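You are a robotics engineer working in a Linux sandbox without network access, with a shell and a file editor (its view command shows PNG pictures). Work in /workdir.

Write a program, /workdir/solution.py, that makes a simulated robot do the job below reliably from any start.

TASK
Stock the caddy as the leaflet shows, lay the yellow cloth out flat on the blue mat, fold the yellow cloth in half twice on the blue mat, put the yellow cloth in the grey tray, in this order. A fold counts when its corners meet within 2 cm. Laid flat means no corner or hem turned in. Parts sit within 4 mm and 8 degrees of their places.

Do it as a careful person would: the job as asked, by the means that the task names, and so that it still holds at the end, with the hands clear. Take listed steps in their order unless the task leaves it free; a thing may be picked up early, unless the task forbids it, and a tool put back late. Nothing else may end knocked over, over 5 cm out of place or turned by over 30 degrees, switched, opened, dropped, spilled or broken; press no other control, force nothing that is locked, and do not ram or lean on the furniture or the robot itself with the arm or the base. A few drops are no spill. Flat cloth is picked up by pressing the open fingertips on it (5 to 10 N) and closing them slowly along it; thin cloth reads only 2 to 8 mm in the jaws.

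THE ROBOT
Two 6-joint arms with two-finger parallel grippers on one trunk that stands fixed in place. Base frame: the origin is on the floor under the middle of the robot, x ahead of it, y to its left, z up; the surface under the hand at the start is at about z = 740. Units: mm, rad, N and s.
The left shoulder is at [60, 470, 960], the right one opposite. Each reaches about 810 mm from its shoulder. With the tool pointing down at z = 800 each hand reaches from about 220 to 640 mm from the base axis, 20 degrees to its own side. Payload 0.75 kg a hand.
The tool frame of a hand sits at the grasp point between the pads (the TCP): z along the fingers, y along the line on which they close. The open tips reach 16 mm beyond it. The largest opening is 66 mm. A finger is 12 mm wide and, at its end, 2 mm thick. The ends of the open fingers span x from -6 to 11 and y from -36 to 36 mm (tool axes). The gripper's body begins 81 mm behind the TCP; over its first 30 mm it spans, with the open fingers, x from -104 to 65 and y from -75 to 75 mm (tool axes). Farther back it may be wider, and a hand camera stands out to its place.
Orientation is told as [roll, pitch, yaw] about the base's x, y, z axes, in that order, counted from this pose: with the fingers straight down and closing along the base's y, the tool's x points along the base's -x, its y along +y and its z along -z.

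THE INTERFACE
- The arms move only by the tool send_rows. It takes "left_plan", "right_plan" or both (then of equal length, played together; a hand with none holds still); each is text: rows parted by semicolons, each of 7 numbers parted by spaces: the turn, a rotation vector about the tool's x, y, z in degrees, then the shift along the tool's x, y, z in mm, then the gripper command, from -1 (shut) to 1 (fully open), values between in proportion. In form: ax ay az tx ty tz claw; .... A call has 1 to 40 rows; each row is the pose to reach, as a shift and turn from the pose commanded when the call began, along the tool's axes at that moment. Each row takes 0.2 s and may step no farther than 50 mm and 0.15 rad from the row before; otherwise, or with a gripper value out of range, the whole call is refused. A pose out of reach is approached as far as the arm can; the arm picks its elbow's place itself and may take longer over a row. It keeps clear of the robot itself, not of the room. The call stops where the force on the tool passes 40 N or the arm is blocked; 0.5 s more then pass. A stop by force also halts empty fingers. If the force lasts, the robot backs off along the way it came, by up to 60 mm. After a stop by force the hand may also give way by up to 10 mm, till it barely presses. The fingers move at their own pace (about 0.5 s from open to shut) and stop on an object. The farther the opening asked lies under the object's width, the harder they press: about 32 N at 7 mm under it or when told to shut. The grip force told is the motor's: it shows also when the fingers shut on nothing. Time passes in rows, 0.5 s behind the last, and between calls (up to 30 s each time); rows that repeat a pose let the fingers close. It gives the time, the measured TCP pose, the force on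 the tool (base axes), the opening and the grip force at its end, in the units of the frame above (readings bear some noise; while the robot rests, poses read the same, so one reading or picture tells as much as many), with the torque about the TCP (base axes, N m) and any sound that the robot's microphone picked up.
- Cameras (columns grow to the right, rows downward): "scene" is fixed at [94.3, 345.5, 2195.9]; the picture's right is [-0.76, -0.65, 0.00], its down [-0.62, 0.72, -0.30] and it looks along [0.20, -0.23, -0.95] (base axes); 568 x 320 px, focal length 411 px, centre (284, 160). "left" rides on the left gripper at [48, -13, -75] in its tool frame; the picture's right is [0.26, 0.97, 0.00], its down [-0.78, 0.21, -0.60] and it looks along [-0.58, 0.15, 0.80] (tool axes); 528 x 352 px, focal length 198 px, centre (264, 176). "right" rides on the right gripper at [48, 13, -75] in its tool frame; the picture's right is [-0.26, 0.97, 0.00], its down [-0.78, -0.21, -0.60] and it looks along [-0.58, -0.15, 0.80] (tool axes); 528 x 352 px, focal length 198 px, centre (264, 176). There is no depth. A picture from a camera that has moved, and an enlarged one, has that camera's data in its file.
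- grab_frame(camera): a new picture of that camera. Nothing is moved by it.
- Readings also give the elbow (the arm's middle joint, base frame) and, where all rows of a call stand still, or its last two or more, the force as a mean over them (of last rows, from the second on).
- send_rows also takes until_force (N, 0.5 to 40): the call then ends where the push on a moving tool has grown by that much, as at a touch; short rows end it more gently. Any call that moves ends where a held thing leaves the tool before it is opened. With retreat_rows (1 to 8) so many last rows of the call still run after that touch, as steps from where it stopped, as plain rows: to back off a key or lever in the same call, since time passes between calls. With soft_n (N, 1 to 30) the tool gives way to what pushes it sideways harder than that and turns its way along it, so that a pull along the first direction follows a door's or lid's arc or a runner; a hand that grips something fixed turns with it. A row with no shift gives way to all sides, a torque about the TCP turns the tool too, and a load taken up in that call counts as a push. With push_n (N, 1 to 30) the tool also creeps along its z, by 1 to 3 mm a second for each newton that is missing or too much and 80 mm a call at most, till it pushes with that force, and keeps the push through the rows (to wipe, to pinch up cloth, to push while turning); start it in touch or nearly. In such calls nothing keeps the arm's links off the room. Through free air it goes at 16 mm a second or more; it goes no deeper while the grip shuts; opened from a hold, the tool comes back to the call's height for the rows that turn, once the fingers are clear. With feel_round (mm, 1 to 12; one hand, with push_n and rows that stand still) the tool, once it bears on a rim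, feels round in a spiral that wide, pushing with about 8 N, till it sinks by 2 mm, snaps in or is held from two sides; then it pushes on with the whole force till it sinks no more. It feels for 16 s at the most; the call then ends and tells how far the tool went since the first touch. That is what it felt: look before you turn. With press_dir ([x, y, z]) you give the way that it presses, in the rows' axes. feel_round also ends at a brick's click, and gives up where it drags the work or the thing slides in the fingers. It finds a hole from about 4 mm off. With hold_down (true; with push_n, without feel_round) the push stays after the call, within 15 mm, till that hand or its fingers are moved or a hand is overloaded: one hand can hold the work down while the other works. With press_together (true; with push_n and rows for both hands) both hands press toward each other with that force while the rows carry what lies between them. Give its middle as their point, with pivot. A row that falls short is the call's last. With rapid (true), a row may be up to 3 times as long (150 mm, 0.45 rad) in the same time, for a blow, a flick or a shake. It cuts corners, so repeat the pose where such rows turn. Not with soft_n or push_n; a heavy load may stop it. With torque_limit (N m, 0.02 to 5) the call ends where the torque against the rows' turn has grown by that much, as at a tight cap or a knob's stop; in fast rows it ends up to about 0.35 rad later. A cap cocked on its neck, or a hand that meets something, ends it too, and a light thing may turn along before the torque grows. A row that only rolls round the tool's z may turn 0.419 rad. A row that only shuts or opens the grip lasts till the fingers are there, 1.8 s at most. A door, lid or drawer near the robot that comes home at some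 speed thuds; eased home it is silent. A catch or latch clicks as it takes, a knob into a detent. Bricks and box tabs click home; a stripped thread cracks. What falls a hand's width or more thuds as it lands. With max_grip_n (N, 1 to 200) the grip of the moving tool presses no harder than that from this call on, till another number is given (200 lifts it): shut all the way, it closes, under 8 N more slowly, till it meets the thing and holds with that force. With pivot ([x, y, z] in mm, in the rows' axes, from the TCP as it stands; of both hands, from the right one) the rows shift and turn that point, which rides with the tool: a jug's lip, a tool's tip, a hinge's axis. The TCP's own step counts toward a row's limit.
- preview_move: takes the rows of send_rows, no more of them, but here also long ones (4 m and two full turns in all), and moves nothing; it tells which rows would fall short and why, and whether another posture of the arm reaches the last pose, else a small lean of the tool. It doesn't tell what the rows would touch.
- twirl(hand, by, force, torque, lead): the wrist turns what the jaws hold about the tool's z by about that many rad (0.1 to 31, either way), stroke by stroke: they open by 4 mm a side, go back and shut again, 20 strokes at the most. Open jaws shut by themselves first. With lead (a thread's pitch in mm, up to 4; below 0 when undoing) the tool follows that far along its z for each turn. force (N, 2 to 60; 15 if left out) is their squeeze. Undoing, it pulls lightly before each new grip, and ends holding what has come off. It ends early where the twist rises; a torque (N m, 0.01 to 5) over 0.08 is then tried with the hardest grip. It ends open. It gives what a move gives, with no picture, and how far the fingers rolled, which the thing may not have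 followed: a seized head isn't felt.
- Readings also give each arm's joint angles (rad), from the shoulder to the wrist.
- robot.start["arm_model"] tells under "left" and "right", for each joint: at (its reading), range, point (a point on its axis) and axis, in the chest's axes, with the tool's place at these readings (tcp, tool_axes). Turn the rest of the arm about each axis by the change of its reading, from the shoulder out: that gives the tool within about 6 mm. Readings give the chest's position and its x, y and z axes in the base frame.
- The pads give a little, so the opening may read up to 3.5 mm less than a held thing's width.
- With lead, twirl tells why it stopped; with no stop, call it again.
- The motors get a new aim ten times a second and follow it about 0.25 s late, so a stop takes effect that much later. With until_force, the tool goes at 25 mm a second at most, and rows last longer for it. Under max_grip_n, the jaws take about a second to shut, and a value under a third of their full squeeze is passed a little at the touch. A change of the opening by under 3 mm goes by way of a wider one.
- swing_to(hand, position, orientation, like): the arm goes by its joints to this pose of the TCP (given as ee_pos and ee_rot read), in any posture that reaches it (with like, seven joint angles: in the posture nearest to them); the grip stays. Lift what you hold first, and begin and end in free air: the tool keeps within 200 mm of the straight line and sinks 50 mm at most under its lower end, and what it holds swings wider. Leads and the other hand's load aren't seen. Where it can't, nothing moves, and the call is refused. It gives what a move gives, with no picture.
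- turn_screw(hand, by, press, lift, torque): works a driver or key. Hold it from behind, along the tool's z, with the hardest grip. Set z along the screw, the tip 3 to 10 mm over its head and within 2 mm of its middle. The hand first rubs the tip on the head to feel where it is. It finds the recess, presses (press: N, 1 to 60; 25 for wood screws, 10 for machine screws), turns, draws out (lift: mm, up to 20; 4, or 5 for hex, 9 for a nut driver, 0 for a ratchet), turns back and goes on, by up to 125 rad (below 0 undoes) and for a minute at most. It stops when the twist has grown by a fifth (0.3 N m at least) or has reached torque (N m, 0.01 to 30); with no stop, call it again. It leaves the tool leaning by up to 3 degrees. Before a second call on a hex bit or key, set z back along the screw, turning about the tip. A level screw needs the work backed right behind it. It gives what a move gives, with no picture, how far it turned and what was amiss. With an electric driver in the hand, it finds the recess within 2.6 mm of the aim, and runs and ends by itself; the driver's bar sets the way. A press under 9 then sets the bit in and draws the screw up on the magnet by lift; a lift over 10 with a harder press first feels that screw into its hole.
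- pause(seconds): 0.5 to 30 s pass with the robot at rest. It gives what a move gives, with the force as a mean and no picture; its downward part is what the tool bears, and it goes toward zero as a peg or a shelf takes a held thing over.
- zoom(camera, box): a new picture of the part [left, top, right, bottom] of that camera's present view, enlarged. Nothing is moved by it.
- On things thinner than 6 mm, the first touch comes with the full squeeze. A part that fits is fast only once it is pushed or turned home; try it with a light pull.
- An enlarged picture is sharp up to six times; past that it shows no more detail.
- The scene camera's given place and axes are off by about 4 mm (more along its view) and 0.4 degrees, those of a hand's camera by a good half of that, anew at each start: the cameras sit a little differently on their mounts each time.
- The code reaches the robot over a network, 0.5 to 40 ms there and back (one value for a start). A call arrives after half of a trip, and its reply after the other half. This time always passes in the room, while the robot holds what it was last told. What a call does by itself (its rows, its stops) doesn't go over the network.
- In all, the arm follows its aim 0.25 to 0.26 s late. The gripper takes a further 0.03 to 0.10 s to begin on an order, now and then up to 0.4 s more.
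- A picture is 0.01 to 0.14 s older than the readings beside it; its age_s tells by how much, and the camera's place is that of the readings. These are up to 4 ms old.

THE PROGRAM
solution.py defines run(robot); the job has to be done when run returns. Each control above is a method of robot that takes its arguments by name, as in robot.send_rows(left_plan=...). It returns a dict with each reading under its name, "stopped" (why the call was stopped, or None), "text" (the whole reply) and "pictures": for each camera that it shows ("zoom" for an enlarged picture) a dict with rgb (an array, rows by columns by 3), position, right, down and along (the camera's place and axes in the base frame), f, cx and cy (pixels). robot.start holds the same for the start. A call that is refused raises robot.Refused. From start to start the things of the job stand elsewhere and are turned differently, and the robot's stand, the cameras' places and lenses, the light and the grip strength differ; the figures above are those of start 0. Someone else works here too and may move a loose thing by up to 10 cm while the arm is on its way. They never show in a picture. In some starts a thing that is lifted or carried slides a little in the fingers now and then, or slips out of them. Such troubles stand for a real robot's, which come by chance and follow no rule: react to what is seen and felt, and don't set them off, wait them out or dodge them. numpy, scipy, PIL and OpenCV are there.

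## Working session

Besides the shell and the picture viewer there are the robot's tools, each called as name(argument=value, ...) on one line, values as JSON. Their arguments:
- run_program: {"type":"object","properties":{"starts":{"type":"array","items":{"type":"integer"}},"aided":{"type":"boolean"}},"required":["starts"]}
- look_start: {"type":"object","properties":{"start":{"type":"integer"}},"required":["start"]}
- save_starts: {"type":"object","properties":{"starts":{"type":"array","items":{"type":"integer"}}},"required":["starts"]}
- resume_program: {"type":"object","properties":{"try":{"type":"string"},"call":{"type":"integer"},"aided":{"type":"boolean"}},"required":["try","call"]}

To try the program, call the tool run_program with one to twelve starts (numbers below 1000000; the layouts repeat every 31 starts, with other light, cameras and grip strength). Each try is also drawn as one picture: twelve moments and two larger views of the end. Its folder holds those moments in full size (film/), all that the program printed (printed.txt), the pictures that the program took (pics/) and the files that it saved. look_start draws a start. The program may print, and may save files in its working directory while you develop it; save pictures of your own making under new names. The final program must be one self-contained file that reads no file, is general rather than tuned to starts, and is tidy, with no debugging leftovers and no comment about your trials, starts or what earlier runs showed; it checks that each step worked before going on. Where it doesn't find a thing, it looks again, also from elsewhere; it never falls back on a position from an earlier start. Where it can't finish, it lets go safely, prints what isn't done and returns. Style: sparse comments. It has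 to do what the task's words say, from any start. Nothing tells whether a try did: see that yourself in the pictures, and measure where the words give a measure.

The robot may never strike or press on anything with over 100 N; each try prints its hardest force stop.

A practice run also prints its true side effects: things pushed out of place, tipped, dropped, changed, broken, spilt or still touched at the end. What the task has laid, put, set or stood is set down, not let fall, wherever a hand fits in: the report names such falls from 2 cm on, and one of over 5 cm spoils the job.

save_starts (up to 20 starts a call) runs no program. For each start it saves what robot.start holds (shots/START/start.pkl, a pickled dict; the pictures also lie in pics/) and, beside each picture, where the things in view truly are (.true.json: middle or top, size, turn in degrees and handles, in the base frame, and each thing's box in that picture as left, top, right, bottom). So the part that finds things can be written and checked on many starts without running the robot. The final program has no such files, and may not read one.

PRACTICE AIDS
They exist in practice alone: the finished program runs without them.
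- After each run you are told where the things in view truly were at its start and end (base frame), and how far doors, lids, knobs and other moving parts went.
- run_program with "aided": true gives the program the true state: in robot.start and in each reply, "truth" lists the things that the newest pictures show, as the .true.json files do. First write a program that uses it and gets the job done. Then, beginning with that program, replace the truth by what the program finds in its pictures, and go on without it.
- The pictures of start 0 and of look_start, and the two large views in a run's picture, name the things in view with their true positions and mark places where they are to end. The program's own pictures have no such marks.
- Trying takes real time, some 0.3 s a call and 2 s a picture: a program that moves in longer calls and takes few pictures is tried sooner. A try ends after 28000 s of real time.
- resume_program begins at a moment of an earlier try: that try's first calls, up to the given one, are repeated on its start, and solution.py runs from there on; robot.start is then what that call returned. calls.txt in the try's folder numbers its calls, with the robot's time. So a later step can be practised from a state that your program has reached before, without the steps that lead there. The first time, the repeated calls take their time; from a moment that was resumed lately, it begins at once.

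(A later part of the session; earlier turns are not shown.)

```bash
cd /workdir && sed -n 1,330p src/cloth.py
```

```text
# ---------------------------------------------------------------- the cloth

SIDE = 280.
WING = 22
PRESS = 13.
TILT = .65
SLIGHT_TURNS = [(angle, 60 * abs(angle)) for angle in np.arange(-.3, .31, .1)]
DIAGONALS = np.array([[1., 1.], [-1., 1.], [-1., -1.], [1., -1.]])


def turned(points, angle):
    return np.asarray(points, float) @ rot(0, 0, angle)[:2, :2].T


def polygon(corners):
    return np.linspace(corners, np.roll(corners, 1, 0), 6, endpoint=False).reshape(-1, 2)


def line_through(points):
    """A point on the line that fits them, and its direction."""
    return cv2.fitLine(np.float32(points), cv2.DIST_L1, 0, .01, .01).reshape(2, 2).astype(float)[::-1]


def plan_view(view, middle, half):
    """The bench points of a millimetre grid and their colour classes, 0 where they are hidden."""
    steps, world = np.arange(-half, half), view.world
    xy = np.stack(np.meshgrid(steps, steps), -1) + np.round(middle)
    classes = view.read(view.classes, view.project(np.dstack([xy, np.full(xy.shape[:2], MAT_TOP + 3)])))
    for thing in [world.caddy] + world.parts:
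        shade = shadow(view.pose()[:3, 3], apply(thing.pose, thing.hull(3)))
        cv2.fillConvexPoly(classes, cv2.convexHull(np.int32(shade - xy[0, 0])), 0)
    return xy, classes


def shadow(eye, X):
    return eye[:2] + (X - eye)[:, :2] * (eye[2] - TABLE) / np.maximum(eye[2] - X[:, 2:], 5)


class Shape:
    """The cloth's outline on the bench, anticlockwise, a point each millimetre."""

    def __init__(self, views, middle, half):
        classes = 0
        for view in views:
            xy, shown = plan_view(view, middle, half)
            classes = np.where((classes == 0) | (shown & GROUND > 0), shown, classes)
        self.rgb = views[0].read(views[0].rgb, views[0].project(np.dstack([xy, 0 * shown + MAT_TOP + 3])))  # DEV
        mask = np.uint8((classes == YELLOW) & (xy[..., 0] > PLINTH[0] - 46))
        mask = cv2.morphologyEx(mask, cv2.MORPH_CLOSE, np.ones((3, 3), np.uint8))
        contours = cv2.findContours(mask, cv2.RETR_EXTERNAL, cv2.CHAIN_APPROX_NONE)[0]
        contour = max(contours, key=cv2.contourArea, default=None)
        self.origin, self.area = xy[0, 0], 0 if contour is None else cv2.contourArea(contour)
        self.found = self.area > 5000
        if not self.found:
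            return
        self.mask = cv2.fillPoly(0 * mask, [contour], 1)
        u, v = contour[::-1, 0].T
        unseen = cv2.dilate(np.pad(np.uint8(classes == 0)[1:-1, 1:-1], 1, constant_values=1), np.ones((7, 7), np.uint8))
        self.hidden = xy[v, u][unseen[v, u] > 0]
        points = np.mean([np.roll(np.c_[u, v], k, 0) for k in range(-2, 3)], 0) + self.origin
        run = np.r_[0, np.cumsum(norm(np.diff(points, axis=0)))]
        self.points = np.array([np.interp(np.arange(run[-1]), run, c) for c in points.T]).T
        middle, _, angle = cv2.minAreaRect(np.float32(self.points))
        self.middle, self.angle = np.array(middle), wrap(np.radians(angle), np.pi / 2)
        self.ends = (self.points @ turned(DIAGONALS, self.angle).T).argmax(0)
        self.quad = self.points[self.ends]
        self.sides = norm(np.roll(self.quad, -1, 0) - self.quad)

    def point(self, i):
        return self.points[np.asarray(i) % len(self.points)]

    def facing(self, outward):
        """The outline's points in plain view that lie on the side that faces this way."""
        points = self.points[self.inward(np.arange(len(self.points)), 8) @ outward < -.9]
        if len(self.hidden) and len(points):
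            points = points[cKDTree(self.hidden).query(points)[0] > 5]
        return points[points @ outward > (self.points @ outward).max() - 45]

    def corner(self, k):
        """Where the two sides at a corner would meet."""
        i, along = self.ends[k], np.arange(30, 115)
        (p, u), (q, v) = line_through(self.point(i - along)), line_through(self.point(i + along))
        return p + u * ((q - p) @ perp(v)) / (u @ perp(v)) if abs(u @ v) < .6 else self.middle

    def recess(self, k):
        return norm(self.points - self.corner(k)).min()

    def breadths(self, k):
        """Along and across, beside a corner."""
        local = turned(self.points - self.middle, -self.angle) * DIAGONALS[k]
        return [np.ptp(local[abs(local[:, j].max() - 30 - local[:, j]) < 4, 1 - j]) for j in (0, 1)]

    def covers(self, xy):
        u, v = np.moveaxis(np.clip(np.int32(xy - self.origin), 0, len(self.mask) - 1), -1, 0)
        return self.mask[v, u] > 0

    def inward(self, i, span=22):
        return turned(unit(self.point(i + span) - self.point(i - span)), np.pi / 2)

    def angles(self, span):
        """The inner angle at each point in degrees, between the points that far before and after it."""
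        after, before = (np.roll(self.points, k, 0) - self.points for k in (-span, span))
        return np.degrees(heading(before.T) - heading(after.T)) % 360

    def vertices(self):
        angles = (self.angles(12) + self.angles(25) + self.angles(45)) / 3
        least = np.min([np.roll(angles, k) for k in range(-15, 16)], 0)
        return np.flatnonzero((angles == least) & (angles < 150))

    def corner_grip(self, i, extra=0.):
        """A narrow pinch takes the top layer alone. Squeezed on the bias, cloth shears instead of rising."""
        angle, inward = self.angles(35)[i], self.inward(i)
        xy = self.point(i) + (np.interp(angle, [45, 80, 105, 130], [17, 17, 17, 15]) + extra) * inward
        opening = min(OPEN, np.interp(angle, [125, 145], [30, 56]) + 2 * extra)
        if 70 < angle < 135:
            return Grip(self, xy, [turned(inward, a) for a in (-.8, .8)], opening)
        return Grip(self, xy, [inward], opening, 1.2)

    def edge_grip(self, i, inward, deep, thickness, slack=.3, erect=1., spare=9.):
        """One finger stands on the bench before the edge; the other, raised by the cloth, gathers it from `deep` within."""
        return Grip(self, self.point(i) + (deep - spare) / 2 * inward, [perp(inward)], deep + spare, slack, thickness * inward, erect)

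    def hem_grips(self, i, j, extra=0.):
        inward = perp(unit(self.point(j - WING) - self.point(i + WING)))
        return [self.edge_grip(k, inward, 29 + extra, 1.6) for k in (i + WING + int(extra), j - WING - int(extra))]

    def rucks(self):
        """About how many millimetres a hem is turned in or rucked up."""
        corners = np.array([self.corner(k) for k in range(4)])
        return max((SIDE - 4 - norm(corners - np.roll(corners, 1, 0)).min()) / 2, 1.5 * (SIDE - 3 - self.area ** .5))

    def flaw(self):
        return max(self.rucks(), *map(self.recess, range(4)))

    def hem_likeness(self, i, j):
        """How much the outline from i on to j looks like one whole hem between two corners."""
        chord = self.point(j) - self.point(i)
        between = self.point(np.arange(i, j if j > i else j + len(self.points))) - self.point(i)
        bulge = (between @ -perp(unit(chord))).max()
        short = SIDE - 8 - norm(chord)
        angles = self.angles(25)[[i, j]]
        corners = .3 + .7 * np.exp(-((angles - 90) / np.where(angles > 90, 22, 45)) ** 2)
        return np.exp(-(short / (45 if short > 0 else 18)) ** 2 - (bulge / 30) ** 2) * corners.prod()


class Grip:
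    """Where and how wide the fingertips take the cloth; they close across one of `ways`, give or take `slack`."""

    def __init__(self, shape, xy, ways, opening, slack=.45, step=np.zeros(2), erect=1.):
        self.shape, self.xy, self.ways, self.opening = shape, xy, ways, opening
        self.slack, self.step, self.erect = slack, step, erect

    @property
    def slide(self):
        """How the hand moves as it shuts. On several layers the inner finger stays put, lest it draw the top one."""
        return at(unit(self.step) * self.opening / 2, 0) if norm(self.step) > 2 else -2 * UP


def attitude(T, turn=0.):
    """The tool's yaw and its lean as a level rotation vector, after a further turn about the upright."""
    lean = unit(np.cross(-UP, T[:3, 2])) * np.arccos(np.clip(-T[2, 2], -1, 1))
    return np.array([heading(rot(-lean) @ T[:3, 1]) - np.pi / 2 + turn, *turned(lean[:2], turn)])


def posed(fingertips, angles):
    return drawn_back(pose(fingertips, rot(*angles[1:], 0) @ rot(0, 0, angles[0]) @ DOWN), TIP)


def tilted(T, way, tilt):
    """The attitude of T, rolled about the level line across `way` till the fingers trail by `tilt` behind a hand going that way."""
    now = np.arctan(-T[2, 1] / (T[:2, 1] @ way))
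    return attitude(pose(R=rot(at((tilt - now) * perp(way), 0))) @ T)


def above(plan, height):
    return {arm: [shifted(T, height * UP)] for arm, (_, T) in plan.items()}


class Handler(Worker):
    """Pinches, carries and lays cloth."""

    def __init__(self, body, world):
        super().__init__(body, world)
        self.arms = [body.left, body.right]

    def out_of_sight(self, arm, area):
        """A pose in which the arm hides little of these bench points from the scene camera."""
        eye = np.array(self.body.robot.start['pictures']['scene']['position'])

        def cost(T):
            hidden = cKDTree(shadow(eye, np.vstack(arm.shape(T, OPEN)))).query(area)[0] < 45
            return hidden.sum() + norm(T[:3, 3] - arm.goal[:3, 3]) / 200

        places = [arm.shoulder[:2] + distance * toward(np.sign(arm.shoulder[1]) * turn)
                  for turn in np.arange(0, 1.3, .3) for distance in (270, 400, 520)]
        return min((arm.pointing(at(xy, HIGH - 40)) for xy in places if -760 < xy[1] < 850), key=cost)

    def see(self, middle=None, half=290):
        """The cloth's shape, from the scene camera and, where that does not show it from above, from the hands."""
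        world, middle = self.world, self.world.mat.xy if middle is None else middle
        area = middle + np.mgrid[-1:1:11j, -1:1:11j].reshape(2, -1).T * (half - 90)
        self.travel_all({arm: self.out_of_sight(arm, area) for arm in self.arms})
        for wider in (0, 110, 330):
            views = [world.zoom('scene', at(middle, TABLE) + ring(12) * (half + wider))]
            shape = Shape(views, middle, half + wider)
            if shape.found and norm(shape.points - middle).max() < half + wider - 6:
                break
        if unit(views[0].pose()[:3, 3] - at(middle, TABLE))[2] < .6:
            views = []
        for arm in self.arms[::-1]:
            if not (views and shape.found) or len(shape.hidden) > 3:
                out = ((shape.hidden.mean(0) if views else shape.middle) if shape.found else middle) - arm.shoulder[:2]
                p = at(arm.shoulder[:2] + unit(out) * np.clip(norm(out) - 20, 260, 490), HIGH + 20)
                back = arm.goal
                self.travel(arm, arm.pointing(p, lean=-.2), opening=OPEN)
                views.append(world.look(arm.side))
                shape = Shape(views, middle, half + wider)
                self.travel(arm, back)
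        show(self, shape)  # DEV
        if not shape.found:
            raise Failed('the yellow cloth was not found')
        return shape

    @staticmethod
    def apart(poses, gap):
        a, b = (arm.guarded(T, gap) for arm, T in poses.items())
        return a.query(b.data, distance_upper_bound=60)[0].min()

    def touching(self, grip, yaw, lean):
        z = self.world.ground(grip.xy) + max(10 * np.sin(lean), -6 * np.sin(lean)) + norm(grip.step) / 2
        tilt = rot(at(-perp(grip.step) / grip.opening, 0))
        return drawn_back(pose(at(grip.xy, z), tilt) @ leaning((0, 0, 0), yaw, lean), TIP)

    def pinch_options(self, arm, grip):
        """Poses with both fingertips on the bench that close across the grip, cheapest first."""
        options, bearing = [], arm.bearing(grip.xy)
        offs, leans = np.arange(-grip.slack, grip.slack + .01, .15), np.arange(-.8, .81, .1)
        for way, side, off, lean in itertools.product(grip.ways, (0, np.pi), offs, leans):
            spin = wrap(heading(way) + side + off - bearing)
            T = self.touching(grip, bearing + spin, lean)
            room = arm.reaches(T) and arm.joints(T)[4] > .4 and self.room(arm, T, grip.opening)
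            in_tray = self.world.tray.beyond(grip.xy + np.outer(np.linspace(-.5, .5, 9), grip.opening * T[:2, 1])) < 0
            if room > 5 and in_tray.all() == in_tray.any():
                options.append((T, 4 * abs(off) + 14 * off ** 2 + abs(spin) + (spin / 2) ** 6 + max(22 - room, 0) / 4
                                + grip.erect * (3 * abs(lean) + 10 * lean ** 2)))
        return sorted(options, key=lambda o: o[1])

    def plan_pinch(self, grips):
        """The cheapest way to take the grips, as {arm: (grip, pose)}, with the hands clear of each other."""
        if len(grips) == 1:
            choices = [(cost, {arm: (grips[0], T)}) for arm in self.arms for T, cost in self.pinch_options(arm, grips[0])[:1]]
            return min(choices, key=lambda c: c[0], default=(0, None))[1]
        best, plan = np.inf, None
        for pair in (grips, grips[::-1]):
            chord = unit(pair[0].xy - pair[1].xy)
            options = [self.pinch_options(arm, grip) for arm, grip in zip(self.arms, pair)] if chord[1] > -.3 else [[]]
            if not all(options):
                continue
            left, right = ([arm.guarded(T, grip.opening) for T, _ in own] for arm, grip, own in zip(self.arms, pair, options))
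            costs = np.add.outer(*([cost for _, cost in own] for own in options))
            for i, j in zip(*np.unravel_index(costs.argsort(None)[:6000], costs.shape)):
                if costs[i, j] < best and not left[i].count_neighbors(right[j], 30):
                    best, plan = costs[i, j], {arm: (grip, own[k][0]) for arm, grip, own, k in zip(self.arms, pair, options, (i, j))}
        if plan: note('plan', best, [(a.side, g.xy.round().tolist(), int(np.degrees(wrap(heading(T[:, 1]) - heading(perp(g.ways[0])), np.pi))), int(np.degrees(np.arccos(-T[2, 2] * .99999))), int(g.opening)) for a, (g, T) in plan.items()])  # DEV
        return plan

    def unmoved(self, arm, grip, tolerance):
        """Whether the hand's camera shows the cloth where the scene camera did."""
        xy, classes = plan_view(self.world.look(arm.side), grip.xy, 70)
        wrong = np.uint8(np.where(grip.shape.covers(xy), classes & GROUND > 0, classes == YELLOW))
        note('unmoved', cv2.distanceTransform(wrong, cv2.DIST_L2, 3).max())
        return cv2.distanceTransform(np.pad(wrong, 1), cv2.DIST_L2, 3).max() < tolerance

    def nip(self, plan):
        """Press the open fingertips on the cloth and close them slowly."""
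        body, opening = self.body, max(grip.opening for grip, _ in plan.values())
        body.follow(above(plan, 28), speed=80, opening=opening)
        body.correct(*plan)
        body.follow(above(plan, 2), speed=60)
        body.press({arm: [(arm.goal, force, opening) for force in (PRESS / 2, PRESS, PRESS)] for arm in plan})
        shares = [*np.linspace(0, 1, min(10, int(opening / 3.7)))[1:], 1]
        forces = {arm: PRESS - np.clip(.7 * (arm.force[2] - 19), 0, 8) for arm in plan}
        if not body.press({arm: [(shifted(arm.goal, t * grip.slide), forces[arm], (1 - t) * opening) for t in shares]
                           for arm, (grip, _) in plan.items()}):
            note('STOPPED', body.reply['stopped'])
            body.jaws(plan, 0, 3, sink=1.)
        for arm in plan:
            arm.goal = shifted(arm.goal, (arm.tool[2, 3] - arm.goal[2, 3]) * UP)
        note('nipped', [arm.gap for arm in plan], [(tips(arm.tool) - tips(plan[arm][1])).round().tolist() for arm in plan], [a.force.round().tolist() for a in plan])

    def pinch(self, plan, tolerance):
        """Take the cloth at the planned grips and lift it a little. True if every hand caught it."""
        self.travel_all({arm: way[0] for arm, way in above(plan, 55).items()}, opening=OPEN)
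        if not all(self.unmoved(arm, grip, tolerance) for arm, (grip, _) in plan.items()):
            return False
        self.nip(plan)
        down = {arm: [shifted(arm.goal, 4 * UP)] for arm in plan}
        if self.holding(plan):
            self.body.follow({arm: [shifted(arm.goal, 20 * UP)] for arm in plan}, speed=80)
            if self.holding(plan):
                return True
        note('MISSED', [arm.gap for arm in plan])
        self.body.follow(down, speed=80)
        self.release(plan)
        return False

    @staticmethod
    def holding(arms):
        return all(arm.grips and arm.gap < 20 for arm in arms)

    def release(self, arms):
        self.body.jaws(arms, 56, 2, sink=-4.)
        self.body.follow({arm: [arm.within_reach(shifted(arm.goal, 45 * UP))] for arm in arms}, speed=90)

    def stroke(self, shape, corner, outward, deep):
        """Pin the cloth with one fingertip, that deep within a corner, while the other brushes out over it."""
        reach = min(deep + 8, OPEN)
        plan = self.plan_pinch([Grip(shape, corner + (reach / 2 - deep) * outward, [perp(outward)], reach, .3, .06 * reach * outward)])
        for arm, (_, T) in (plan or {}).items():
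            slide = T[:3, 1] * np.sign(T[:2, 1] @ outward) * (reach / 2 - 2)
            self.travel_all({arm: shifted(T, 35 * UP - slide)}, opening=4)
            self.body.correct(arm)
            self.body.move(arm, shifted(T, 2 * UP - slide), speed=60)
            self.body.press({arm: [(shifted(arm.goal, 1.2 * t * slide), 7, 4 + t * (reach - 4))
                                   for t in np.clip(np.arange(-3, 10) / 8, 0, 1)]})
            note('stroked', tips(arm.tool) - tips(arm.goal), arm.force, arm.gap)
            self.body.move(arm, arm.within_reach(shifted(T, 40 * UP)), speed=90)
```

```bash
cd /workdir && sed -n 331,640p src/cloth.py
```

```text
    def trace(self, arms, way, rows):
        """Lead the fingertips through rows of (ahead along `way`, apart, height, tilt, downward force, opening)."""
        spots = {arm: tips(arm.goal)[:2] for arm in arms}
        middle = np.mean(list(spots.values()), 0)
        paths = {arm: [at(p + row[0] * way + row[1] * unit(p - middle), MAT_TOP + row[2]) for row in rows]
                 for arm, p in spots.items()}
        ways = self.steer(paths, {arm: [tilted(arm.goal, way, row[3]) for row in rows] for arm in arms}, 12)
        if not self.body.press({arm: [(T, *row[4:]) for T, row in zip(ways[arm], rows)] for arm in arms}):
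            self.release(arms)

    def settle(self, arms, way):
        """Let go of a hem that lies as it was picked up, and press flat what the jaws have raised."""
        rows = [(-1, 0, 18, 0, 0, 0), *((-2, 0, 11 + o / 14, 0, 0, o) for o in (0, 0, 28, 56, 56)), (-2, 0, 50, 0, 0, 56)]
        for ahead, apart in ((-4, 0), (11, 8)):
            rows += [(ahead, apart, z, 0, force, 4) for z, force in (
                (50, 0), (46, 0), (32, 0), (20, 0), (10, 0), (3, 4), (3, 7), (3, 7), (20, 0), (45, 0))]
        self.trace(arms, way, rows)

    def unhook(self, arms, way, thickness, pins=(22,)):
        """Let go of a hem that has been turned over. Then one fingertip pins the cloth while the other brushes it out."""
        rows = [(1, 0, thickness + 9, TILT, 0, o) for o in (0, 0, 8, 16, 24, 24)]
        rows += [(ahead, 0, thickness + z, TILT, 0, 24) for ahead, z in ((7, 13), (13, 16), (19, 24), (16, 42), (0, 46))]
        self.trace(arms, way, rows)
        state(self.world, arms, 'let go'); [closeup(self.world, a, 90) for a in arms if PAR['close']]  # DEV
        rows = []
        for pin in pins:
            rows += [(-pin, 0, thickness + z, -.05, 0, 4) for z in (44, 30, 16, 6)]
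            rows += [(32 * t - pin, 0, thickness - 1, -.05, 7, 4 + 60 * t) for t in np.clip(np.arange(-2, 11) / 9, 0, 1)]
            rows += [(32 - pin, 0, thickness + z, 0, 0, 64) for z in (15, 45)]
        self.trace(arms, way, rows)
        state(self.world, arms, 'dabbed'); [closeup(self.world, a, 90) for a in arms if PAR['close']]  # DEV

    def steer(self, paths, wanted, firm=0.):
        """Poses along the fingertips' paths, as near to the wanted attitudes as reach and room allow.

        `firm` tells how much it matters that the line on which the jaws close keeps its wanted slope."""
        def strain(arm, off):
            T = posed(paths[arm][k], wanted[arm][k] + off)
            q, others = arm.joints(T), {**poses, arm: T}
            roll = rolls[arm] + wrap(q[5] - rolls[arm])
            excess = [(norm(drawn_back(T, WRIST)[:3, 3] - arm.shoulder) - REACH + 8) / 2, 20 * (.42 - q[4]),
                      20 * (q[4] - 1.9), 20 * (abs(q[3]) - 1.85), 20 * (abs(roll) - 2.8), (22 - self.room(arm, T, 20)) / 3,
                      (MAT_TOP + 16 - np.vstack(arm.shape(T, 20, 0)[2:])[:, 2].min()) / 3,
                      (30 - self.apart(others, 20)) / 4 if len(paths) > 1 else 0, 20 * (arm.limits[1, 0] + .1 - q[1]),
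                      firm * abs(T[2, 1] - posed(UP, wanted[arm][k])[2, 1])]
            return np.square(np.maximum(excess, 0)).sum() + 4 * norm(off) ** 2 + 8 * norm(off - before[arm]) ** 2

        offs, ways = {}, {arm: [] for arm in paths}
        for arm in paths:
            offs[arm] = wrap(attitude(arm.goal) - wanted[arm][0])
        for k in range(len(next(iter(paths.values())))):
            before, rolls = dict(offs), {arm: arm.joints([arm.goal, *way][-1])[5] for arm, way in ways.items()}
            poses = {arm: posed(paths[arm][k], wanted[arm][k] + offs[arm]) for arm in paths}
            for step, arm in itertools.product((.24, .16, .1, .06, .03), paths):
                offs[arm] = min(offs[arm] + step * np.r_[np.zeros((1, 3)), np.eye(3), -np.eye(3)],
                                key=lambda off: strain(arm, off))
                poses[arm] = posed(paths[arm][k], wanted[arm][k] + offs[arm])
            for arm in paths:
                ways[arm].append(arm.within_reach(poses[arm]))
        note('steer room', [int(min(self.room(a, T, 20) for T in w)) for a, w in ways.items()], 'apart', min(self.apart(dict(zip(ways, Ts)), 20) for Ts in zip(*ways.values())) if len(ways) > 1 else '', 'short', [int(max(norm(tips(T) - p) for T, p in zip(w, paths[a]))) for a, w in ways.items()], 'end', [np.degrees(a).astype(int).tolist() for a in offs.values()])
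        return ways

    def lead(self, paths, turn=0., upright=True, wanted=None, firm=0., **options):
        """Lead the fingertips through these points, turning by `turn` in all. False if the cloth got away."""
        wanted = wanted or {arm: [attitude(arm.goal, turn * (k + 1) / len(path)) * [1, not upright, not upright]
                                  for k in range(len(path))] for arm, path in paths.items()}
        done = self.body.follow(self.steer(paths, wanted, firm), **options)
        return done and self.holding(paths)

    def hoist(self, goals, turn, upright=True):
        """Raise the cloth, and turn it as it goes, till the fingertips are at their goals."""
        now = {arm: tips(arm.goal) for arm in goals}
        begin, end = np.mean(list(now.values()), 0), np.mean(list(goals.values()), 0)
        shares = np.arange(1, 8) / 7
        return self.lead({arm: [begin + (end - begin) * [t ** 2, t ** 2, min(1, 1.25 * t)]
                                + rot(0, 0, turn * t ** 1.5) @ (p - begin) for t in shares]
                          for arm, p in now.items()}, turn, upright, speed=200, rest=3)

    def stretch(self, most):
        """Part the hands until the cloth between them is taut, and ease it again; how far apart they then are."""
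        left, right = (tips(arm.goal) for arm in self.arms)
        middle, along, span, lags = (left + right) / 2, unit(left - right), norm(left - right), []

        def part():
            self.lead({arm: [middle + s * along * span / 2] for arm, s in zip(self.arms, (1, -1))}, speed=60)
            return norm(np.subtract(*(tips(arm.tool) for arm in self.arms)))

        while span < most and self.holding(self.arms):
            span = min(span + 14, most)
            lags.append(span - part())
            if lags[-1] > min(*lags, 2) + 9:
                span -= lags[-1] + 6
                part()
                break
        note('stretch', span, np.array(lags))
        return span

    def shake(self, arms):
        self.body.play({arm: [(shifted(arm.aim, [-back, 0, 0]), arm.opening) for back in (80, 0, 90, 0, 70, 10, 35, 10, 0, 0, 0)]
                        for arm in arms}, rapid=True)

    def lay(self, ends, way, length, run):
        """Trail the hanging cloth along `way`, touching down over `run`, till the fingertips are just above their ends."""
        track = [(47 - run - length, length + 14), (47 - length, length - 28),
                 *((lead - share * length, share * length) for lead, share in ((21, .7), (23, .45), (24, .25))), (0, 24)]
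        paths = {arm: [at(end + s * way, MAT_TOP + z) for s, z in track] for arm, end in ends.items()}
        return (self.lead({arm: [(tips(arm.goal) + path[0]) / 2 + 10 * UP, path[0] + 15 * UP] for arm, path in paths.items()}, speed=160)
                and self.lead(paths, speed=130))

    def put_down(self, arms):
        """Bring whatever the hands still hold down to the mat, and let go."""
        high = [arm for arm in arms if tips(arm.goal)[2] > MAT_TOP + 36 and arm.opening < 3]
        holders = [arm for arm in high if arm.grips]
        if high: note('PUT DOWN', [(a.side, a.gap) for a in high])  # DEV
        for arm in high:
            if not arm.grips:
                self.release([arm])
                self.travel(arm, arm.pointing(at(arm.shoulder[:2] + [300, 0], HIGH)))
        if holders:
            middle = np.mean([tips(arm.goal) for arm in holders], 0)
            track = [at(self.world.mat.xy + [-60, -30], middle[2]), at(self.world.mat.xy + [70, -50], MAT_TOP + 25)]
            self.lead({arm: [p + tips(arm.goal) - middle for p in np.linspace(*track, 4)] for arm in holders})
        shut = [arm for arm in arms if arm.opening < 3]
        if shut:
            self.release(shut)

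    def empty_hands(self):
        self.put_down(self.arms)


class Spreader(Handler):
    def __init__(self, body, world):
        super().__init__(body, world)
        self.centre, self.angle = self.site(polygon(DIAGONALS * SIDE / 2), SLIGHT_TURNS,
                                            [[(130, 130 * s), (-190, 130 * s)] for s in (1, -1)])
        self.held = []

    def site(self, rim, angles, wrists, strict=1.):
        """The middle and turn for cloth with this rim: on the mat, clear of caddy and tray, these wrists in reach."""
        world, steps, choices = self.world, np.arange(-150, 151, 6), []
        middles = np.stack(np.meshgrid(steps, steps), -1).reshape(-1, 1, 2) + world.mat.xy
        for angle, cost in angles:
            xy = middles + turned(rim, angle)
            cost = (cost + 3 * strict * np.maximum(world.mat.beyond(xy).max(1) + 28, 0)
                    + np.maximum(90 - world.caddy.beyond(xy).min(1), 0) ** 2 / 60
                    + np.maximum(35 - world.tray.beyond(xy).min(1), 0) ** 2 / 20 + norm(middles[:, 0] - [400, -30]) / 30)
            for arm, places in zip(self.arms, wrists):
                xy = middles + turned(places, angle)
                cost += (np.maximum(norm(xy - arm.shoulder[:2]) - 550, 0) ** 2 / 400
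                         + np.maximum(PLINTH[0] + 64 - xy[..., 0], 0) ** 2 / 60
                         + np.maximum(70 - world.caddy.beyond(xy), 0) ** 2 / 100).sum(1)
            choices.append((cost.min(), middles[cost.argmin(), 0], angle))
        note('site', *min(choices, key=lambda c: c[0]))
        return min(choices, key=lambda c: c[0])[1:]

    def trail(self, plan):
        """Lift the cloth by one point, shake it and lay it out on the mat behind that point."""
        (arm,), length = plan, 1.33 * SIDE
        way = unit([.45, -1]) if arm is self.body.right else unit([1, .25])
        end = self.centre + way * (205 if arm is self.body.right else 185)
        while self.world.tray.beyond(end) < 55 and end[1] < self.centre[1]:
            end += [3, 5]
        turn = np.clip(wrap(heading(-way) - heading(sum(plan[arm][0].ways))), -1.5, 1.5)
        self.held = [end]
        if self.hoist({arm: at(self.centre + [20, -20], MAT_TOP + length + 30)}, turn):
            self.shake(plan)
            self.lay({arm: end}, way, length, 55)

    def spread(self, plan, most, inward, overturn):
        """Lift the cloth by two points, draw it taut, shake it and lay it on the mat.

        Held by a hem it trails on its inward side or, to bring tucks out from under it, on the other."""
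        chord, mat = np.subtract(*(grip.xy for grip, _ in plan.values())), self.world.mat
        if inward is None:
            end, angle = self.site(polygon([(0, 200), (-230, 0), (0, -200)]), SLIGHT_TURNS, [[(0, 185)], [(0, -185)]], .1)
            way = toward(angle)
        else:
            angle = self.angle
            way = toward(angle) * np.sign(perp(chord) @ inward) * (-1 if overturn else 1)
            end = self.centre + way * (SIDE / 2 - 28)
        along = perp(toward(angle))
        if self.hoist(dict.fromkeys(plan, at([self.centre[0] + 15, end[1]], MAT_TOP + SIDE + 60)), wrap(heading(along) - heading(chord))):
            span = self.stretch(most)
            length = np.interp(span, [150, 250, 370], [SIDE + 25, SIDE - 14, .75 * SIDE]) if most else SIDE - 28
            first = mat.xy[0] - 205 if way[0] > 0 else min(mat.xy[0] + 160, 600)
            ends = {arm: end + s * along * span / 2 for arm, s in zip(self.arms, (1, -1))}
            self.held = list(ends.values())
            if self.holding(plan):
                self.shake(plan)
                if self.lay(ends, way, length, np.clip(abs(end[0] - first) - length + 47, 45, 130)) and not most:
                    self.unhook(plan, way, 2) if overturn else self.settle(plan, way)

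    def moves(self, shape, weights):
        """What is worth lifting, the most promising first: a hem, a long chord or a single tip, and its outline points."""
        rated, share, vertices = [], shape.area / SIDE ** 2, shape.vertices()
        fresh = {i: weights['held'] if any(norm(shape.point(i) - p) < 60 for p in self.held) else 1 for i in vertices}
        for i, j in itertools.permutations(vertices, 2):
            span = norm(shape.point(i) - shape.point(j))
            if share > .36:
                rated.append((shape.hem_likeness(i, j) * fresh[i] * fresh[j], 'hem', [i, j]))
            if i < j and span > 240 and share < .72:
                rated.append((.1 * span / 400, 'chord', [i, j]))
        for i in vertices:
            merit = 300 + norm(shape.point(i) - shape.middle) - shape.angles(25)[i]
            rated.append((merit * fresh[i] / (8e3 if share < .72 else 8e4), 'tip', [i]))
        rated.sort(key=lambda move: -move[0] * weights[move[1]])
        note('moves', [(round(float(r[0]), 2), r[1], int(norm(shape.point(r[2][0]) - shape.point(r[2][-1])))) for r in rated[:3]], list(weights.values()))
        return [move[1:] for move in rated]

    def next_move(self, shape, weights, misses):
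        extra, wide, moves = min(5 * misses, 12), shape.area > .72 * SIDE ** 2, self.moves(shape, weights)
        for kind, points in moves[misses // 2:] + moves:
            if kind == 'hem' and wide:
                plan = self.plan_pinch(shape.hem_grips(*points, extra))
            else:
                plan = self.plan_pinch([shape.corner_grip(i, extra + 3 * (kind == 'tip')) for i in points])
            if plan:
                inward = perp(np.subtract(*shape.point(points[::-1]))) if kind == 'hem' else None
                return kind, plan, (0 if wide else 1.35 * SIDE, inward)
        for xy in np.linspace(shape.quad, shape.points.mean(0)[None], 6)[1:].reshape(-1, 2):
            plan = shape.covers(xy) and self.plan_pinch([Grip(shape, xy, [toward(shape.angle), perp(toward(shape.angle))], 36 + 2 * extra)])
            if plan:
                return 'tip', plan, (0, None)
        raise Failed('the hands cannot get at the cloth')

    def slide(self, shape, turn, goal):
        """Press the open fingertips on the cloth's middle, and push and turn it over the mat."""
        shares, options = np.linspace(0, 1, 3 + int(max(abs(turn) / .1, norm(goal - shape.middle) / 10))), []
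        for arm, yaw in itertools.product(self.arms, shape.angle + np.arange(4) * np.pi / 2):
            way, cost = [], 0
            for t in shares:
                grip = Grip(shape, shape.middle + t * (goal - shape.middle), [], OPEN)
                for lean in sorted(np.arange(-.6, .61, .04), key=abs):
                    T = self.touching(grip, yaw + t * turn, lean)
                    if arm.reaches(T) and arm.joints(T)[4] > .4 and self.room(arm, T, OPEN) > 18:
                        way.append(T)
                        cost = max(cost, 3 * abs(lean) + abs(wrap(yaw + turn / 2 - arm.bearing(goal))) ** 2 / 8)
                        break
            if len(way) == len(shares):
                options.append((cost - np.ptp(shape.points @ perp(toward(yaw))) / 300, arm, way))
        for _, arm, way in sorted(options, key=lambda option: option[0])[:1]:
            self.travel_all({arm: shifted(way[0], 35 * UP)}, opening=OPEN)
            self.body.correct(arm)
            self.body.move(arm, shifted(way[0], 6 * UP), speed=60)
            self.body.press({arm: [(shifted(T, 2 * UP), 7, OPEN) for T in way[:1] * 2 + way + way[-1:]]})
            note('slid', arm.side, arm.force, tips(arm.tool) - tips(arm.goal))
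            self.body.move(arm, arm.within_reach(shifted(arm.goal, 45 * UP)), speed=90)
        return self.see()

    def bring(self, shape, middle, angle):
        """Slide the cloth to this place, unless it is there."""
        for _ in range(3):
            turn = wrap(angle - shape.angle, np.pi / 2)
            if abs(turn) < .13 and norm(shape.middle - middle) < 25 and self.world.mat.beyond(shape.quad).max() < 0:
                break
            shape = self.slide(shape, turn, middle)
        return shape

    def smooth_corners(self, shape):
        blunt = [k for k in range(4) if shape.recess(k) > 7]
        for k in blunt:
            self.stroke(shape, shape.corner(k), unit(shape.corner(k) - shape.middle), max(40, 2 * shape.recess(k) + 14))
        return self.see() if blunt else shape

    def flatten(self, shape):
        best, misses, near_flat, lays = 0, 0, 0, 0
        for _ in range(PAR['rounds']):
            tell_flaw(self, shape)  # DEV
            limit = min(9 + 1.5 * near_flat, 18)
            if shape.rucks() < limit + 5:
                shape = self.bring(shape, self.centre, self.angle)
                before = shape  # DEV
                shape = self.smooth_corners(shape)
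                if shape is not before: note('DO', 'stroke'); tell_flaw(self, shape)  # DEV
                if shape.flaw() < limit + 1 and self.world.mat.beyond(shape.quad).max() < 4:
                    return shape
            if not .65 * best < shape.area < min(1.1 * best, .75 * SIDE ** 2):
                best, weights = shape.area, dict(hem=1., chord=1., tip=1.)
            overturn = lays % 2 == 1
            weights['held'] = 1 if overturn else .35 if lays or weights['hem'] < 1 else .7
            kind, plan, how = self.next_move(shape, weights, misses)
            if not self.pinch(plan, 60 if misses else 22):
                misses += 1
            else:
                wide = kind == 'hem' and not how[0]
                note('DO', kind + ('F' * int(overturn) if wide else 'n' * (kind == 'hem')))
                misses, near_flat = 0, near_flat + (shape.rucks() < 25)
                weights[kind] *= .3
                if kind == 'tip':
                    best = 0
                    self.trail(plan)
                else:
                    self.spread(plan, *how, wide and overturn)
                lays = lays + 1 if wide else 0
                self.put_down(plan)
            shape = self.see()
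        raise Failed('the cloth could not be laid flat')
```

```bash
cd /workdir && cat src/fold.py
```

```text
# ---------------------------------------------------------------- folding

HALF = 141.


class Flap:
    """The held half of a fold and the corners it is to land on, the left one first.

    The hands go `shift` to the left of where they would be in line with the left corner, the middle or the right one (`side` 1, 0, -1)."""

    def __init__(self, arms, corners, side, shift):
        self.arms, self.corners, self.side, self.shift = arms, corners, side, shift
        self.span = norm(np.subtract(*(tips(arm.goal)[:2] for arm in arms)))

    @property
    def way(self):
        """From the crease to the corners."""
        return perp(unit(self.corners[1] - self.corners[0]))

    def paths(self, track):
        """The fingertips' points for a track of (distance from the corners, height)."""
        wing = (norm(self.corners[0] - self.corners[1]) - self.span) * (1 + self.side) / 2 + self.shift
        return {arm: [at(self.corners[1] + inside * perp(self.way) - back * self.way, MAT_TOP + z) for back, z, _ in track]
                for arm, inside in zip(self.arms, (wing + self.span, wing))}


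def edge_offset(view, corner, along, outward):
    """How far outward of its supposed place the cloth's edge runs beside a corner; None where it is hidden."""
    steps = np.arange(-45, 55)
    xy = corner + np.arange(14, 50, 2)[:, None, None] * along + steps[:, None] * outward
    classes = view.read(view.classes, view.project(np.dstack([xy, np.full(xy.shape[:2], MAT_TOP + 3)])))
    ends = [(line, np.flatnonzero(line == YELLOW).max(initial=0)) for line in classes]
    found = [steps[end] + 1 for line, end in ends if end and (line[end:end + 8] & GROUND > 0).sum() > 2]
    return np.median(found) if len(found) > 5 else None


def disc(radius):
    return cv2.getStructuringElement(cv2.MORPH_ELLIPSE, (2 * radius + 1,) * 2)


def dark_lines(image):
    grid, responses = np.stack(np.mgrid[-16:17, -16:17], -1), []
    for angle in np.arange(24) * np.pi / 24:
        across, along = grid @ toward(angle) / 1.3, grid @ perp(toward(angle)) / 7
        kernel = (across ** 2 - 1) * np.exp(-(across ** 2 + along ** 2) / 2)
        responses.append(cv2.filter2D(image, -1, kernel - kernel.mean()))
    return np.max(responses, 0)


def patches(mask, least):
    count, labels, stats, _ = cv2.connectedComponentsWithStats(np.uint8(mask))
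    return [labels == k for k in range(1, count) if stats[k, cv2.CC_STAT_AREA] > least]


def stagger(view, corner, outward):
    """How far apart a close view shows the corners of the outline and that of the top layer, which its hems' shadows bound."""
    steps = np.arange(-88, 24, .5)
    grid = np.stack(np.meshgrid(steps, steps), -1)
    xy = corner + turned(grid, heading(outward) - np.pi / 4)
    uv = view.project(np.dstack([xy, np.full(xy.shape[:2], MAT_TOP + 5)]))
    cloth = cv2.morphologyEx(np.uint8(view.read(view.classes, uv) == YELLOW), cv2.MORPH_CLOSE, disc(4)) > 0
    lines = dark_lines(np.log(view.read(view.rgb, uv)[..., :2].sum(-1) + 20))
    for whole in patches(cloth, 6000):
        plain = whole & (lines < 3.6 * np.percentile(lines[whole], 30))
        layers = [grid[patch] for patch in patches(cv2.erode(np.uint8(plain), disc(9)), 500)]
        if layers:
            top, rim = min(layers, key=lambda layer: layer.sum(1).min()), grid[whole]
            points = np.vstack([top[top.sum(1).argmax()] + 6, rim[(rim @ [[1, 1, .45], [.45, 1, 1]]).argmax(0)]])
            PAR['dbg'] = plain, points  # DEV
            return norm(points[:, None] - points).max()
    return np.inf


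class Folder(Spreader):
    """`side` is 1 if the hems face left after the first fold, -1 if they face right."""
    side = -1

    def sight_corners(self, flap, within):
        """Each hand looks where its corner of the lying half has got to; a hidden one has moved like the other."""
        way, shifts = flap.way, np.full((2, 2), np.nan)
        axes = np.array([way, perp(way)])
        for arm, corner, shift, side in zip(self.arms, flap.corners, shifts, (perp(way), -perp(way))):
            view, seen = self.world.look(arm.side), corner.copy()
            for k, along, outward in 2 * ((0, -side, way), (1, -way, side)):
                offset = edge_offset(view, seen, along, outward)
                if offset is not None:
                    seen += offset * outward
                    shift[k] = (seen - corner) @ axes[k]
        note('corner', flap.corners.round(), shifts.round())
        flap.corners += np.clip(np.nan_to_num(np.where(np.isnan(shifts), shifts[::-1], shifts)), -within, within) @ axes

    def has_both_layers(self, arm, way):
        """A lower layer that is not caught shows in the jaws' gap or stays lying behind the fingertips."""
        xy, classes = plan_view(self.world.look(arm.side), tips(arm.tool)[:2], 60)
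        back, inboard = np.moveaxis((xy - tips(arm.tool)[:2]) @ np.c_[-way, -self.side * perp(way)], -1, 0)
        behind = classes[(abs(back - 28) < 5) & (abs(inboard - 12) < 24)]
        note('layers', arm.gap, (behind == YELLOW).sum(), (behind > 0).sum(), len(behind))
        return 1.75 < arm.gap < 5.6 and (behind == YELLOW).sum() <= .25 * (behind > 0).sum()

    def turn_over(self, flap, lag):
        """Raise the held half, which draws the other one near, and lay it over.

        Cloth that is lowered while it is carried on as far stays where it lands, and ends `lag` beyond that slope's foot."""
        back = np.mean(flap.corners - [tips(arm.tool)[:2] for arm in self.arms], 0) @ flap.way
        for within, track in ((0, [(.6 * back + 67, 65, 0), (167, 128, 0)]), (45, [(HALF, 118, 0), (85 + lag, 85, .3)]),
                              (25, [(50 + lag, 50, .8)]), (12, [(25 + lag, 25, 1)])):
            if within:
                self.body.correct(*self.arms, share=.6)
                self.sight_corners(flap, within)
            wanted = {arm: [tilted(arm.goal, flap.way, share * TILT) for _, _, share in track] for arm in self.arms}
            if not self.lead(flap.paths(track), wanted=wanted, firm=6, speed=90):
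                return False
            state(self.world, self.arms, 'mid')  # DEV
        return True

    def fold(self, shape, doubled, extra):
        """Turn the near half over onto the far one.

        The first fold follows the cloth's skew. At one end this leaves the lower layer a length to spare for the second crease."""
        way = unit([1, -1, -1, 1] @ shape.quad)
        if doubled:
            left, right = (26 + extra // 2, 11)[::self.side]
            grips = [shape.edge_grip(i, way, 31 + extra, 2.2, .15, erect)
                     for i, erect in ((shape.ends[1] + left, 3), (shape.ends[2] - right, 2))]
            place = self.side, -self.side * (25 + extra / 2)
        else:
            skew = np.diff(norm(shape.quad[:2] - shape.quad[2:]))[0] / 2
            self.side = -1 if skew > 0 else 1
            grips, place = shape.hem_grips(*shape.ends[1:3], extra), (0, -self.side * np.clip(abs(skew), 4, 9))
            note('skew', skew)
        plan = self.plan_pinch(grips)
        if not (plan and self.pinch(plan, 12 + 2 * extra)):
            return
        state(self.world, plan, 'up'); note('gaps', [a.gap for a in plan])  # DEV
        corners = np.array([shape.corner(0), shape.corner(3)])
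        drag = np.clip(corners[:, 0].min() - HALF - max(self.world.mat.xy[0] - 178, 270), 0, 150)
        flap = Flap(self.arms, corners - drag * way, *place)
        if doubled and not self.has_both_layers(self.arms[self.side < 0], way):
            note('PUT BACK')
            self.settle(plan, -way)
        elif self.turn_over(flap, PAR['lag2' if doubled else 'lag1'] + .8 * extra):
            self.unhook(plan, flap.way, 6.5 if doubled else 3.5, PAR['pins2' if doubled else 'pins1'])
        self.put_down(plan)

    def turn_strip(self, shape):
        """Turn the once-folded cloth till its hems face to their side."""
        middle, angle = self.site(polygon(DIAGONALS * [HALF, HALF / 2]), SLIGHT_TURNS,
                                  [[(30, 110 * s), (-200, 110 * s)] for s in (1, -1)])
        return self.bring(self.slide(shape, angle - shape.angle + self.side * np.pi / 2, middle), middle, angle)

    def halve(self, shape, doubled):
        """Fold once, trying again as long as the cloth stays as it was."""
        for extra in (0, 0, 5, 9):
            self.fold(shape, doubled, extra)
            before, shape = shape, self.see()
            if abs(shape.area / before.area - 1) > .06 or abs(shape.sides - before.sides).max() > 25:
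                break
        return shape

    def into_tray(self, shape, crease):
        """Take the folded cloth by its last crease and draw it, crease first, over the rim. Where the crease then faces.

        The fingertips lead, for the upper layers would slip if the bend around them were straightened."""
        arm, tray = self.body.right, self.world.tray
        outward, way = (max((toward(angle + k * np.pi / 2) for k in range(4)), key=lambda d: d @ aim)
                        for angle, aim in ((shape.angle, crease), (tray.yaw, tray.xy - self.world.mat.xy)))
        i = (unit(shape.points - shape.middle) @ outward).argmax()
        grip, turn = shape.edge_grip(i, -outward, 32, 2.2, .15, spare=14), wrap(heading(way) - heading(outward))
        spins = [(wrap(attitude(T)[0] - arm.bearing(grip.xy)), T) for T, _ in self.pinch_options(arm, grip)]
        options = [T for spin, T in spins if abs(spin + turn + arm.bearing(grip.xy) - arm.bearing(tray.xy)) < 2.3]
        if not options or not self.pinch({arm: (grip, options[0])}, 16):
            return crease
        state(self.world, [arm], 'up')  # DEV
        reach, yaw = tips(arm.goal)[:2] - shape.middle, attitude(arm.goal)[0]
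        left = np.clip((tray.xy - shape.middle) @ way, 0, 215)
        to_rim = [(shape.middle + t * (tray.xy - left * way - shape.middle), 18 + 16 * t ** 3, t * turn, min(2 * t, .5))
                  for t in np.arange(1, 9) / 8]
        over = [(tray.xy - min(back, left) * way, z, turn, tilt)
                for back, z, tilt in ((160, 44, .8), (120, 50, .8), (55, 50, .8), (10, 42, .8), (-3, 20, 0))]
        for track, speed in ((to_rim, 90), (over, 70)):
            path = [at(middle + turned(reach, angle), MAT_TOP + z) for middle, z, angle, _ in track]
            wanted = [tilted(posed(UP, [yaw + angle, 0, 0]), turned(outward, angle), -tilt) for _, _, angle, tilt in track]
            if not self.lead({arm: path}, wanted={arm: wanted}, firm=3, speed=speed):
                break
            state(self.world, [arm], 'gate' if speed == 90 else 'laid')  # DEV
        crease = turned(outward, attitude(arm.goal)[0] - yaw)
        self.release([arm])
        return crease

    def corner_gap(self, shape, k):
        """How far apart the layers' corners lie. A layer that hides another one makes the folded cloth broader."""
        outward = unit(turned(DIAGONALS[k], shape.angle))
        spot = shape.quad[k] - 24 * outward
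        arm = min(self.arms, key=lambda arm: norm(spot - arm.shoulder[:2]))
        spin = np.clip(wrap(heading(-outward) - arm.bearing(spot)), -2.2, 2.2)
        self.travel(arm, arm.tips_at(at(spot, MAT_TOP + 105), arm.bearing(spot) + spin), opening=OPEN)
        view = self.world.zoom(arm.side, at(spot - 28 * outward, MAT_TOP) + ring(8) * 72)
        keep(close=PAR['tag'], spot=spot, corner=shape.quad[k], cam=view.pose(), out=outward, C=corners(self.world), points=shape.points, gain=self.world.gains[arm.side])
        note('gap', stagger(view, shape.quad[k], outward), np.array(shape.breadths(k)))
        return max(stagger(view, shape.quad[k], outward), *(2 * wrap(b - 5, HALF) for b in shape.breadths(k)))

    def fold_twice(self, shape, limit):
        """The shape that comes of it, and whether its corners meet."""
        shape = self.halve(shape, False)
        rep(self.world, shape, 'fold1'); PAR['tag'] = 'fold1'  # DEV
        self.held = list(shape.quad[1:3])
        if abs(shape.sides - [HALF, SIDE] * 2).max() > 35:
            return shape, False
        shape, (far, near) = self.turn_strip(shape), (0, 1) if self.side > 0 else (3, 2)
        rep(self.world, shape, 'turned')  # DEV
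        self.held = list(np.delete(shape.quad, [far, near], 0))
        if abs(shape.sides - [SIDE, HALF] * 2).max() > 35 or any(self.corner_gap(shape, k) > limit + 5 for k in (far, near)):
            return shape, False
        shape = self.halve(shape, True)
        rep(self.world, shape, 'fold2'); PAR['tag'] = 'fold2'  # DEV
        self.held = list(np.delete(shape.quad, far, 0))
        return shape, abs(shape.sides - HALF).max() < 25 and self.corner_gap(shape, far) < limit

    def sight_tray(self):
        arm, tray = self.body.right, self.world.tray
        self.travel(arm, arm.pointing(at(tray.xy - [70, 0], HIGH - 40)))
        self.world.loosen(tray.slot, [3, 3, 0, 0, 0, .02])
        if not self.world.fit(self.world.look(arm.side), tray, .4):
            self.seek(tray)

    def put_away(self, shape, limit):
        """The shape that comes of it, and whether it lies in the tray with its corners still together."""
        tray, crease = self.world.tray, np.array([-1., 0.])
        for _ in range(5):
            self.sight_tray()
            crease = self.into_tray(shape, crease)
            shape = self.see(tray.xy + [0, 100])
            rep(self.world, shape, 'tray'); PAR['tag'] = 'tray'; note('in', tray.beyond(shape.points).max(), shape.middle - tray.xy)  # DEV
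            k = (unit(shape.quad - shape.middle) @ (self.side * perp(crease) + crease)).argmin()
            self.held = list(np.delete(shape.quad, k, 0))
            if abs(shape.sides - HALF).max() > 30:
                break
            if tray.beyond(shape.points).max() < -3:
                return shape, self.corner_gap(shape, k) < limit
        return shape, False


# ---------------------------------------------------------------- the job

STEPS = ('stocking the caddy', 'laying the cloth flat', 'folding it twice', 'putting it in the tray')
GAP_LIMITS = 18.5, 19.5, 20, 20, 21, 21


class Job:
    def __init__(self, robot):
        self.body = Body(robot)
        self.world = World(self.body)
        self.worker = Stocker(self.body, self.world)
        self.done = 0

    def stock_caddy(self):
        self.worker.survey()
        for part in self.world.parts:
            note('==', part.name, self.body.reply['time_s'])
            self.worker.stock(part)
        self.done = 1

    def stow_cloth(self):
        self.worker.park(self.body.left)
        self.worker.calibrate(self.body.right)
        self.worker.seek(self.world.tray)
        dump(self.world)  # DEV
        folder = self.worker = Folder(self.body, self.world)
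        shape = folder.see(self.world.mat.xy + [100, -200], 380)
        for limit in GAP_LIMITS:
            note('===== flatten', self.body.reply['time_s'])
            self.done = 1
            shape = folder.flatten(shape)
            rep(self.world, shape, 'flat')  # DEV
            self.done = 2
            shape, folded = folder.fold_twice(shape, limit)
            if folded:
                self.done = 3
                shape, stowed = folder.put_away(shape, limit + 4)
                if stowed:
                    return
        raise Failed('the corners of the cloth do not meet')

    def finish(self):
        """Set down whatever is still held, and draw the hands clear."""
        for step in (self.worker.empty_hands, *(functools.partial(self.worker.park, arm) for arm in self.body.arms.values())):
            with contextlib.suppress(Failed, self.body.robot.Refused):
                step()
```

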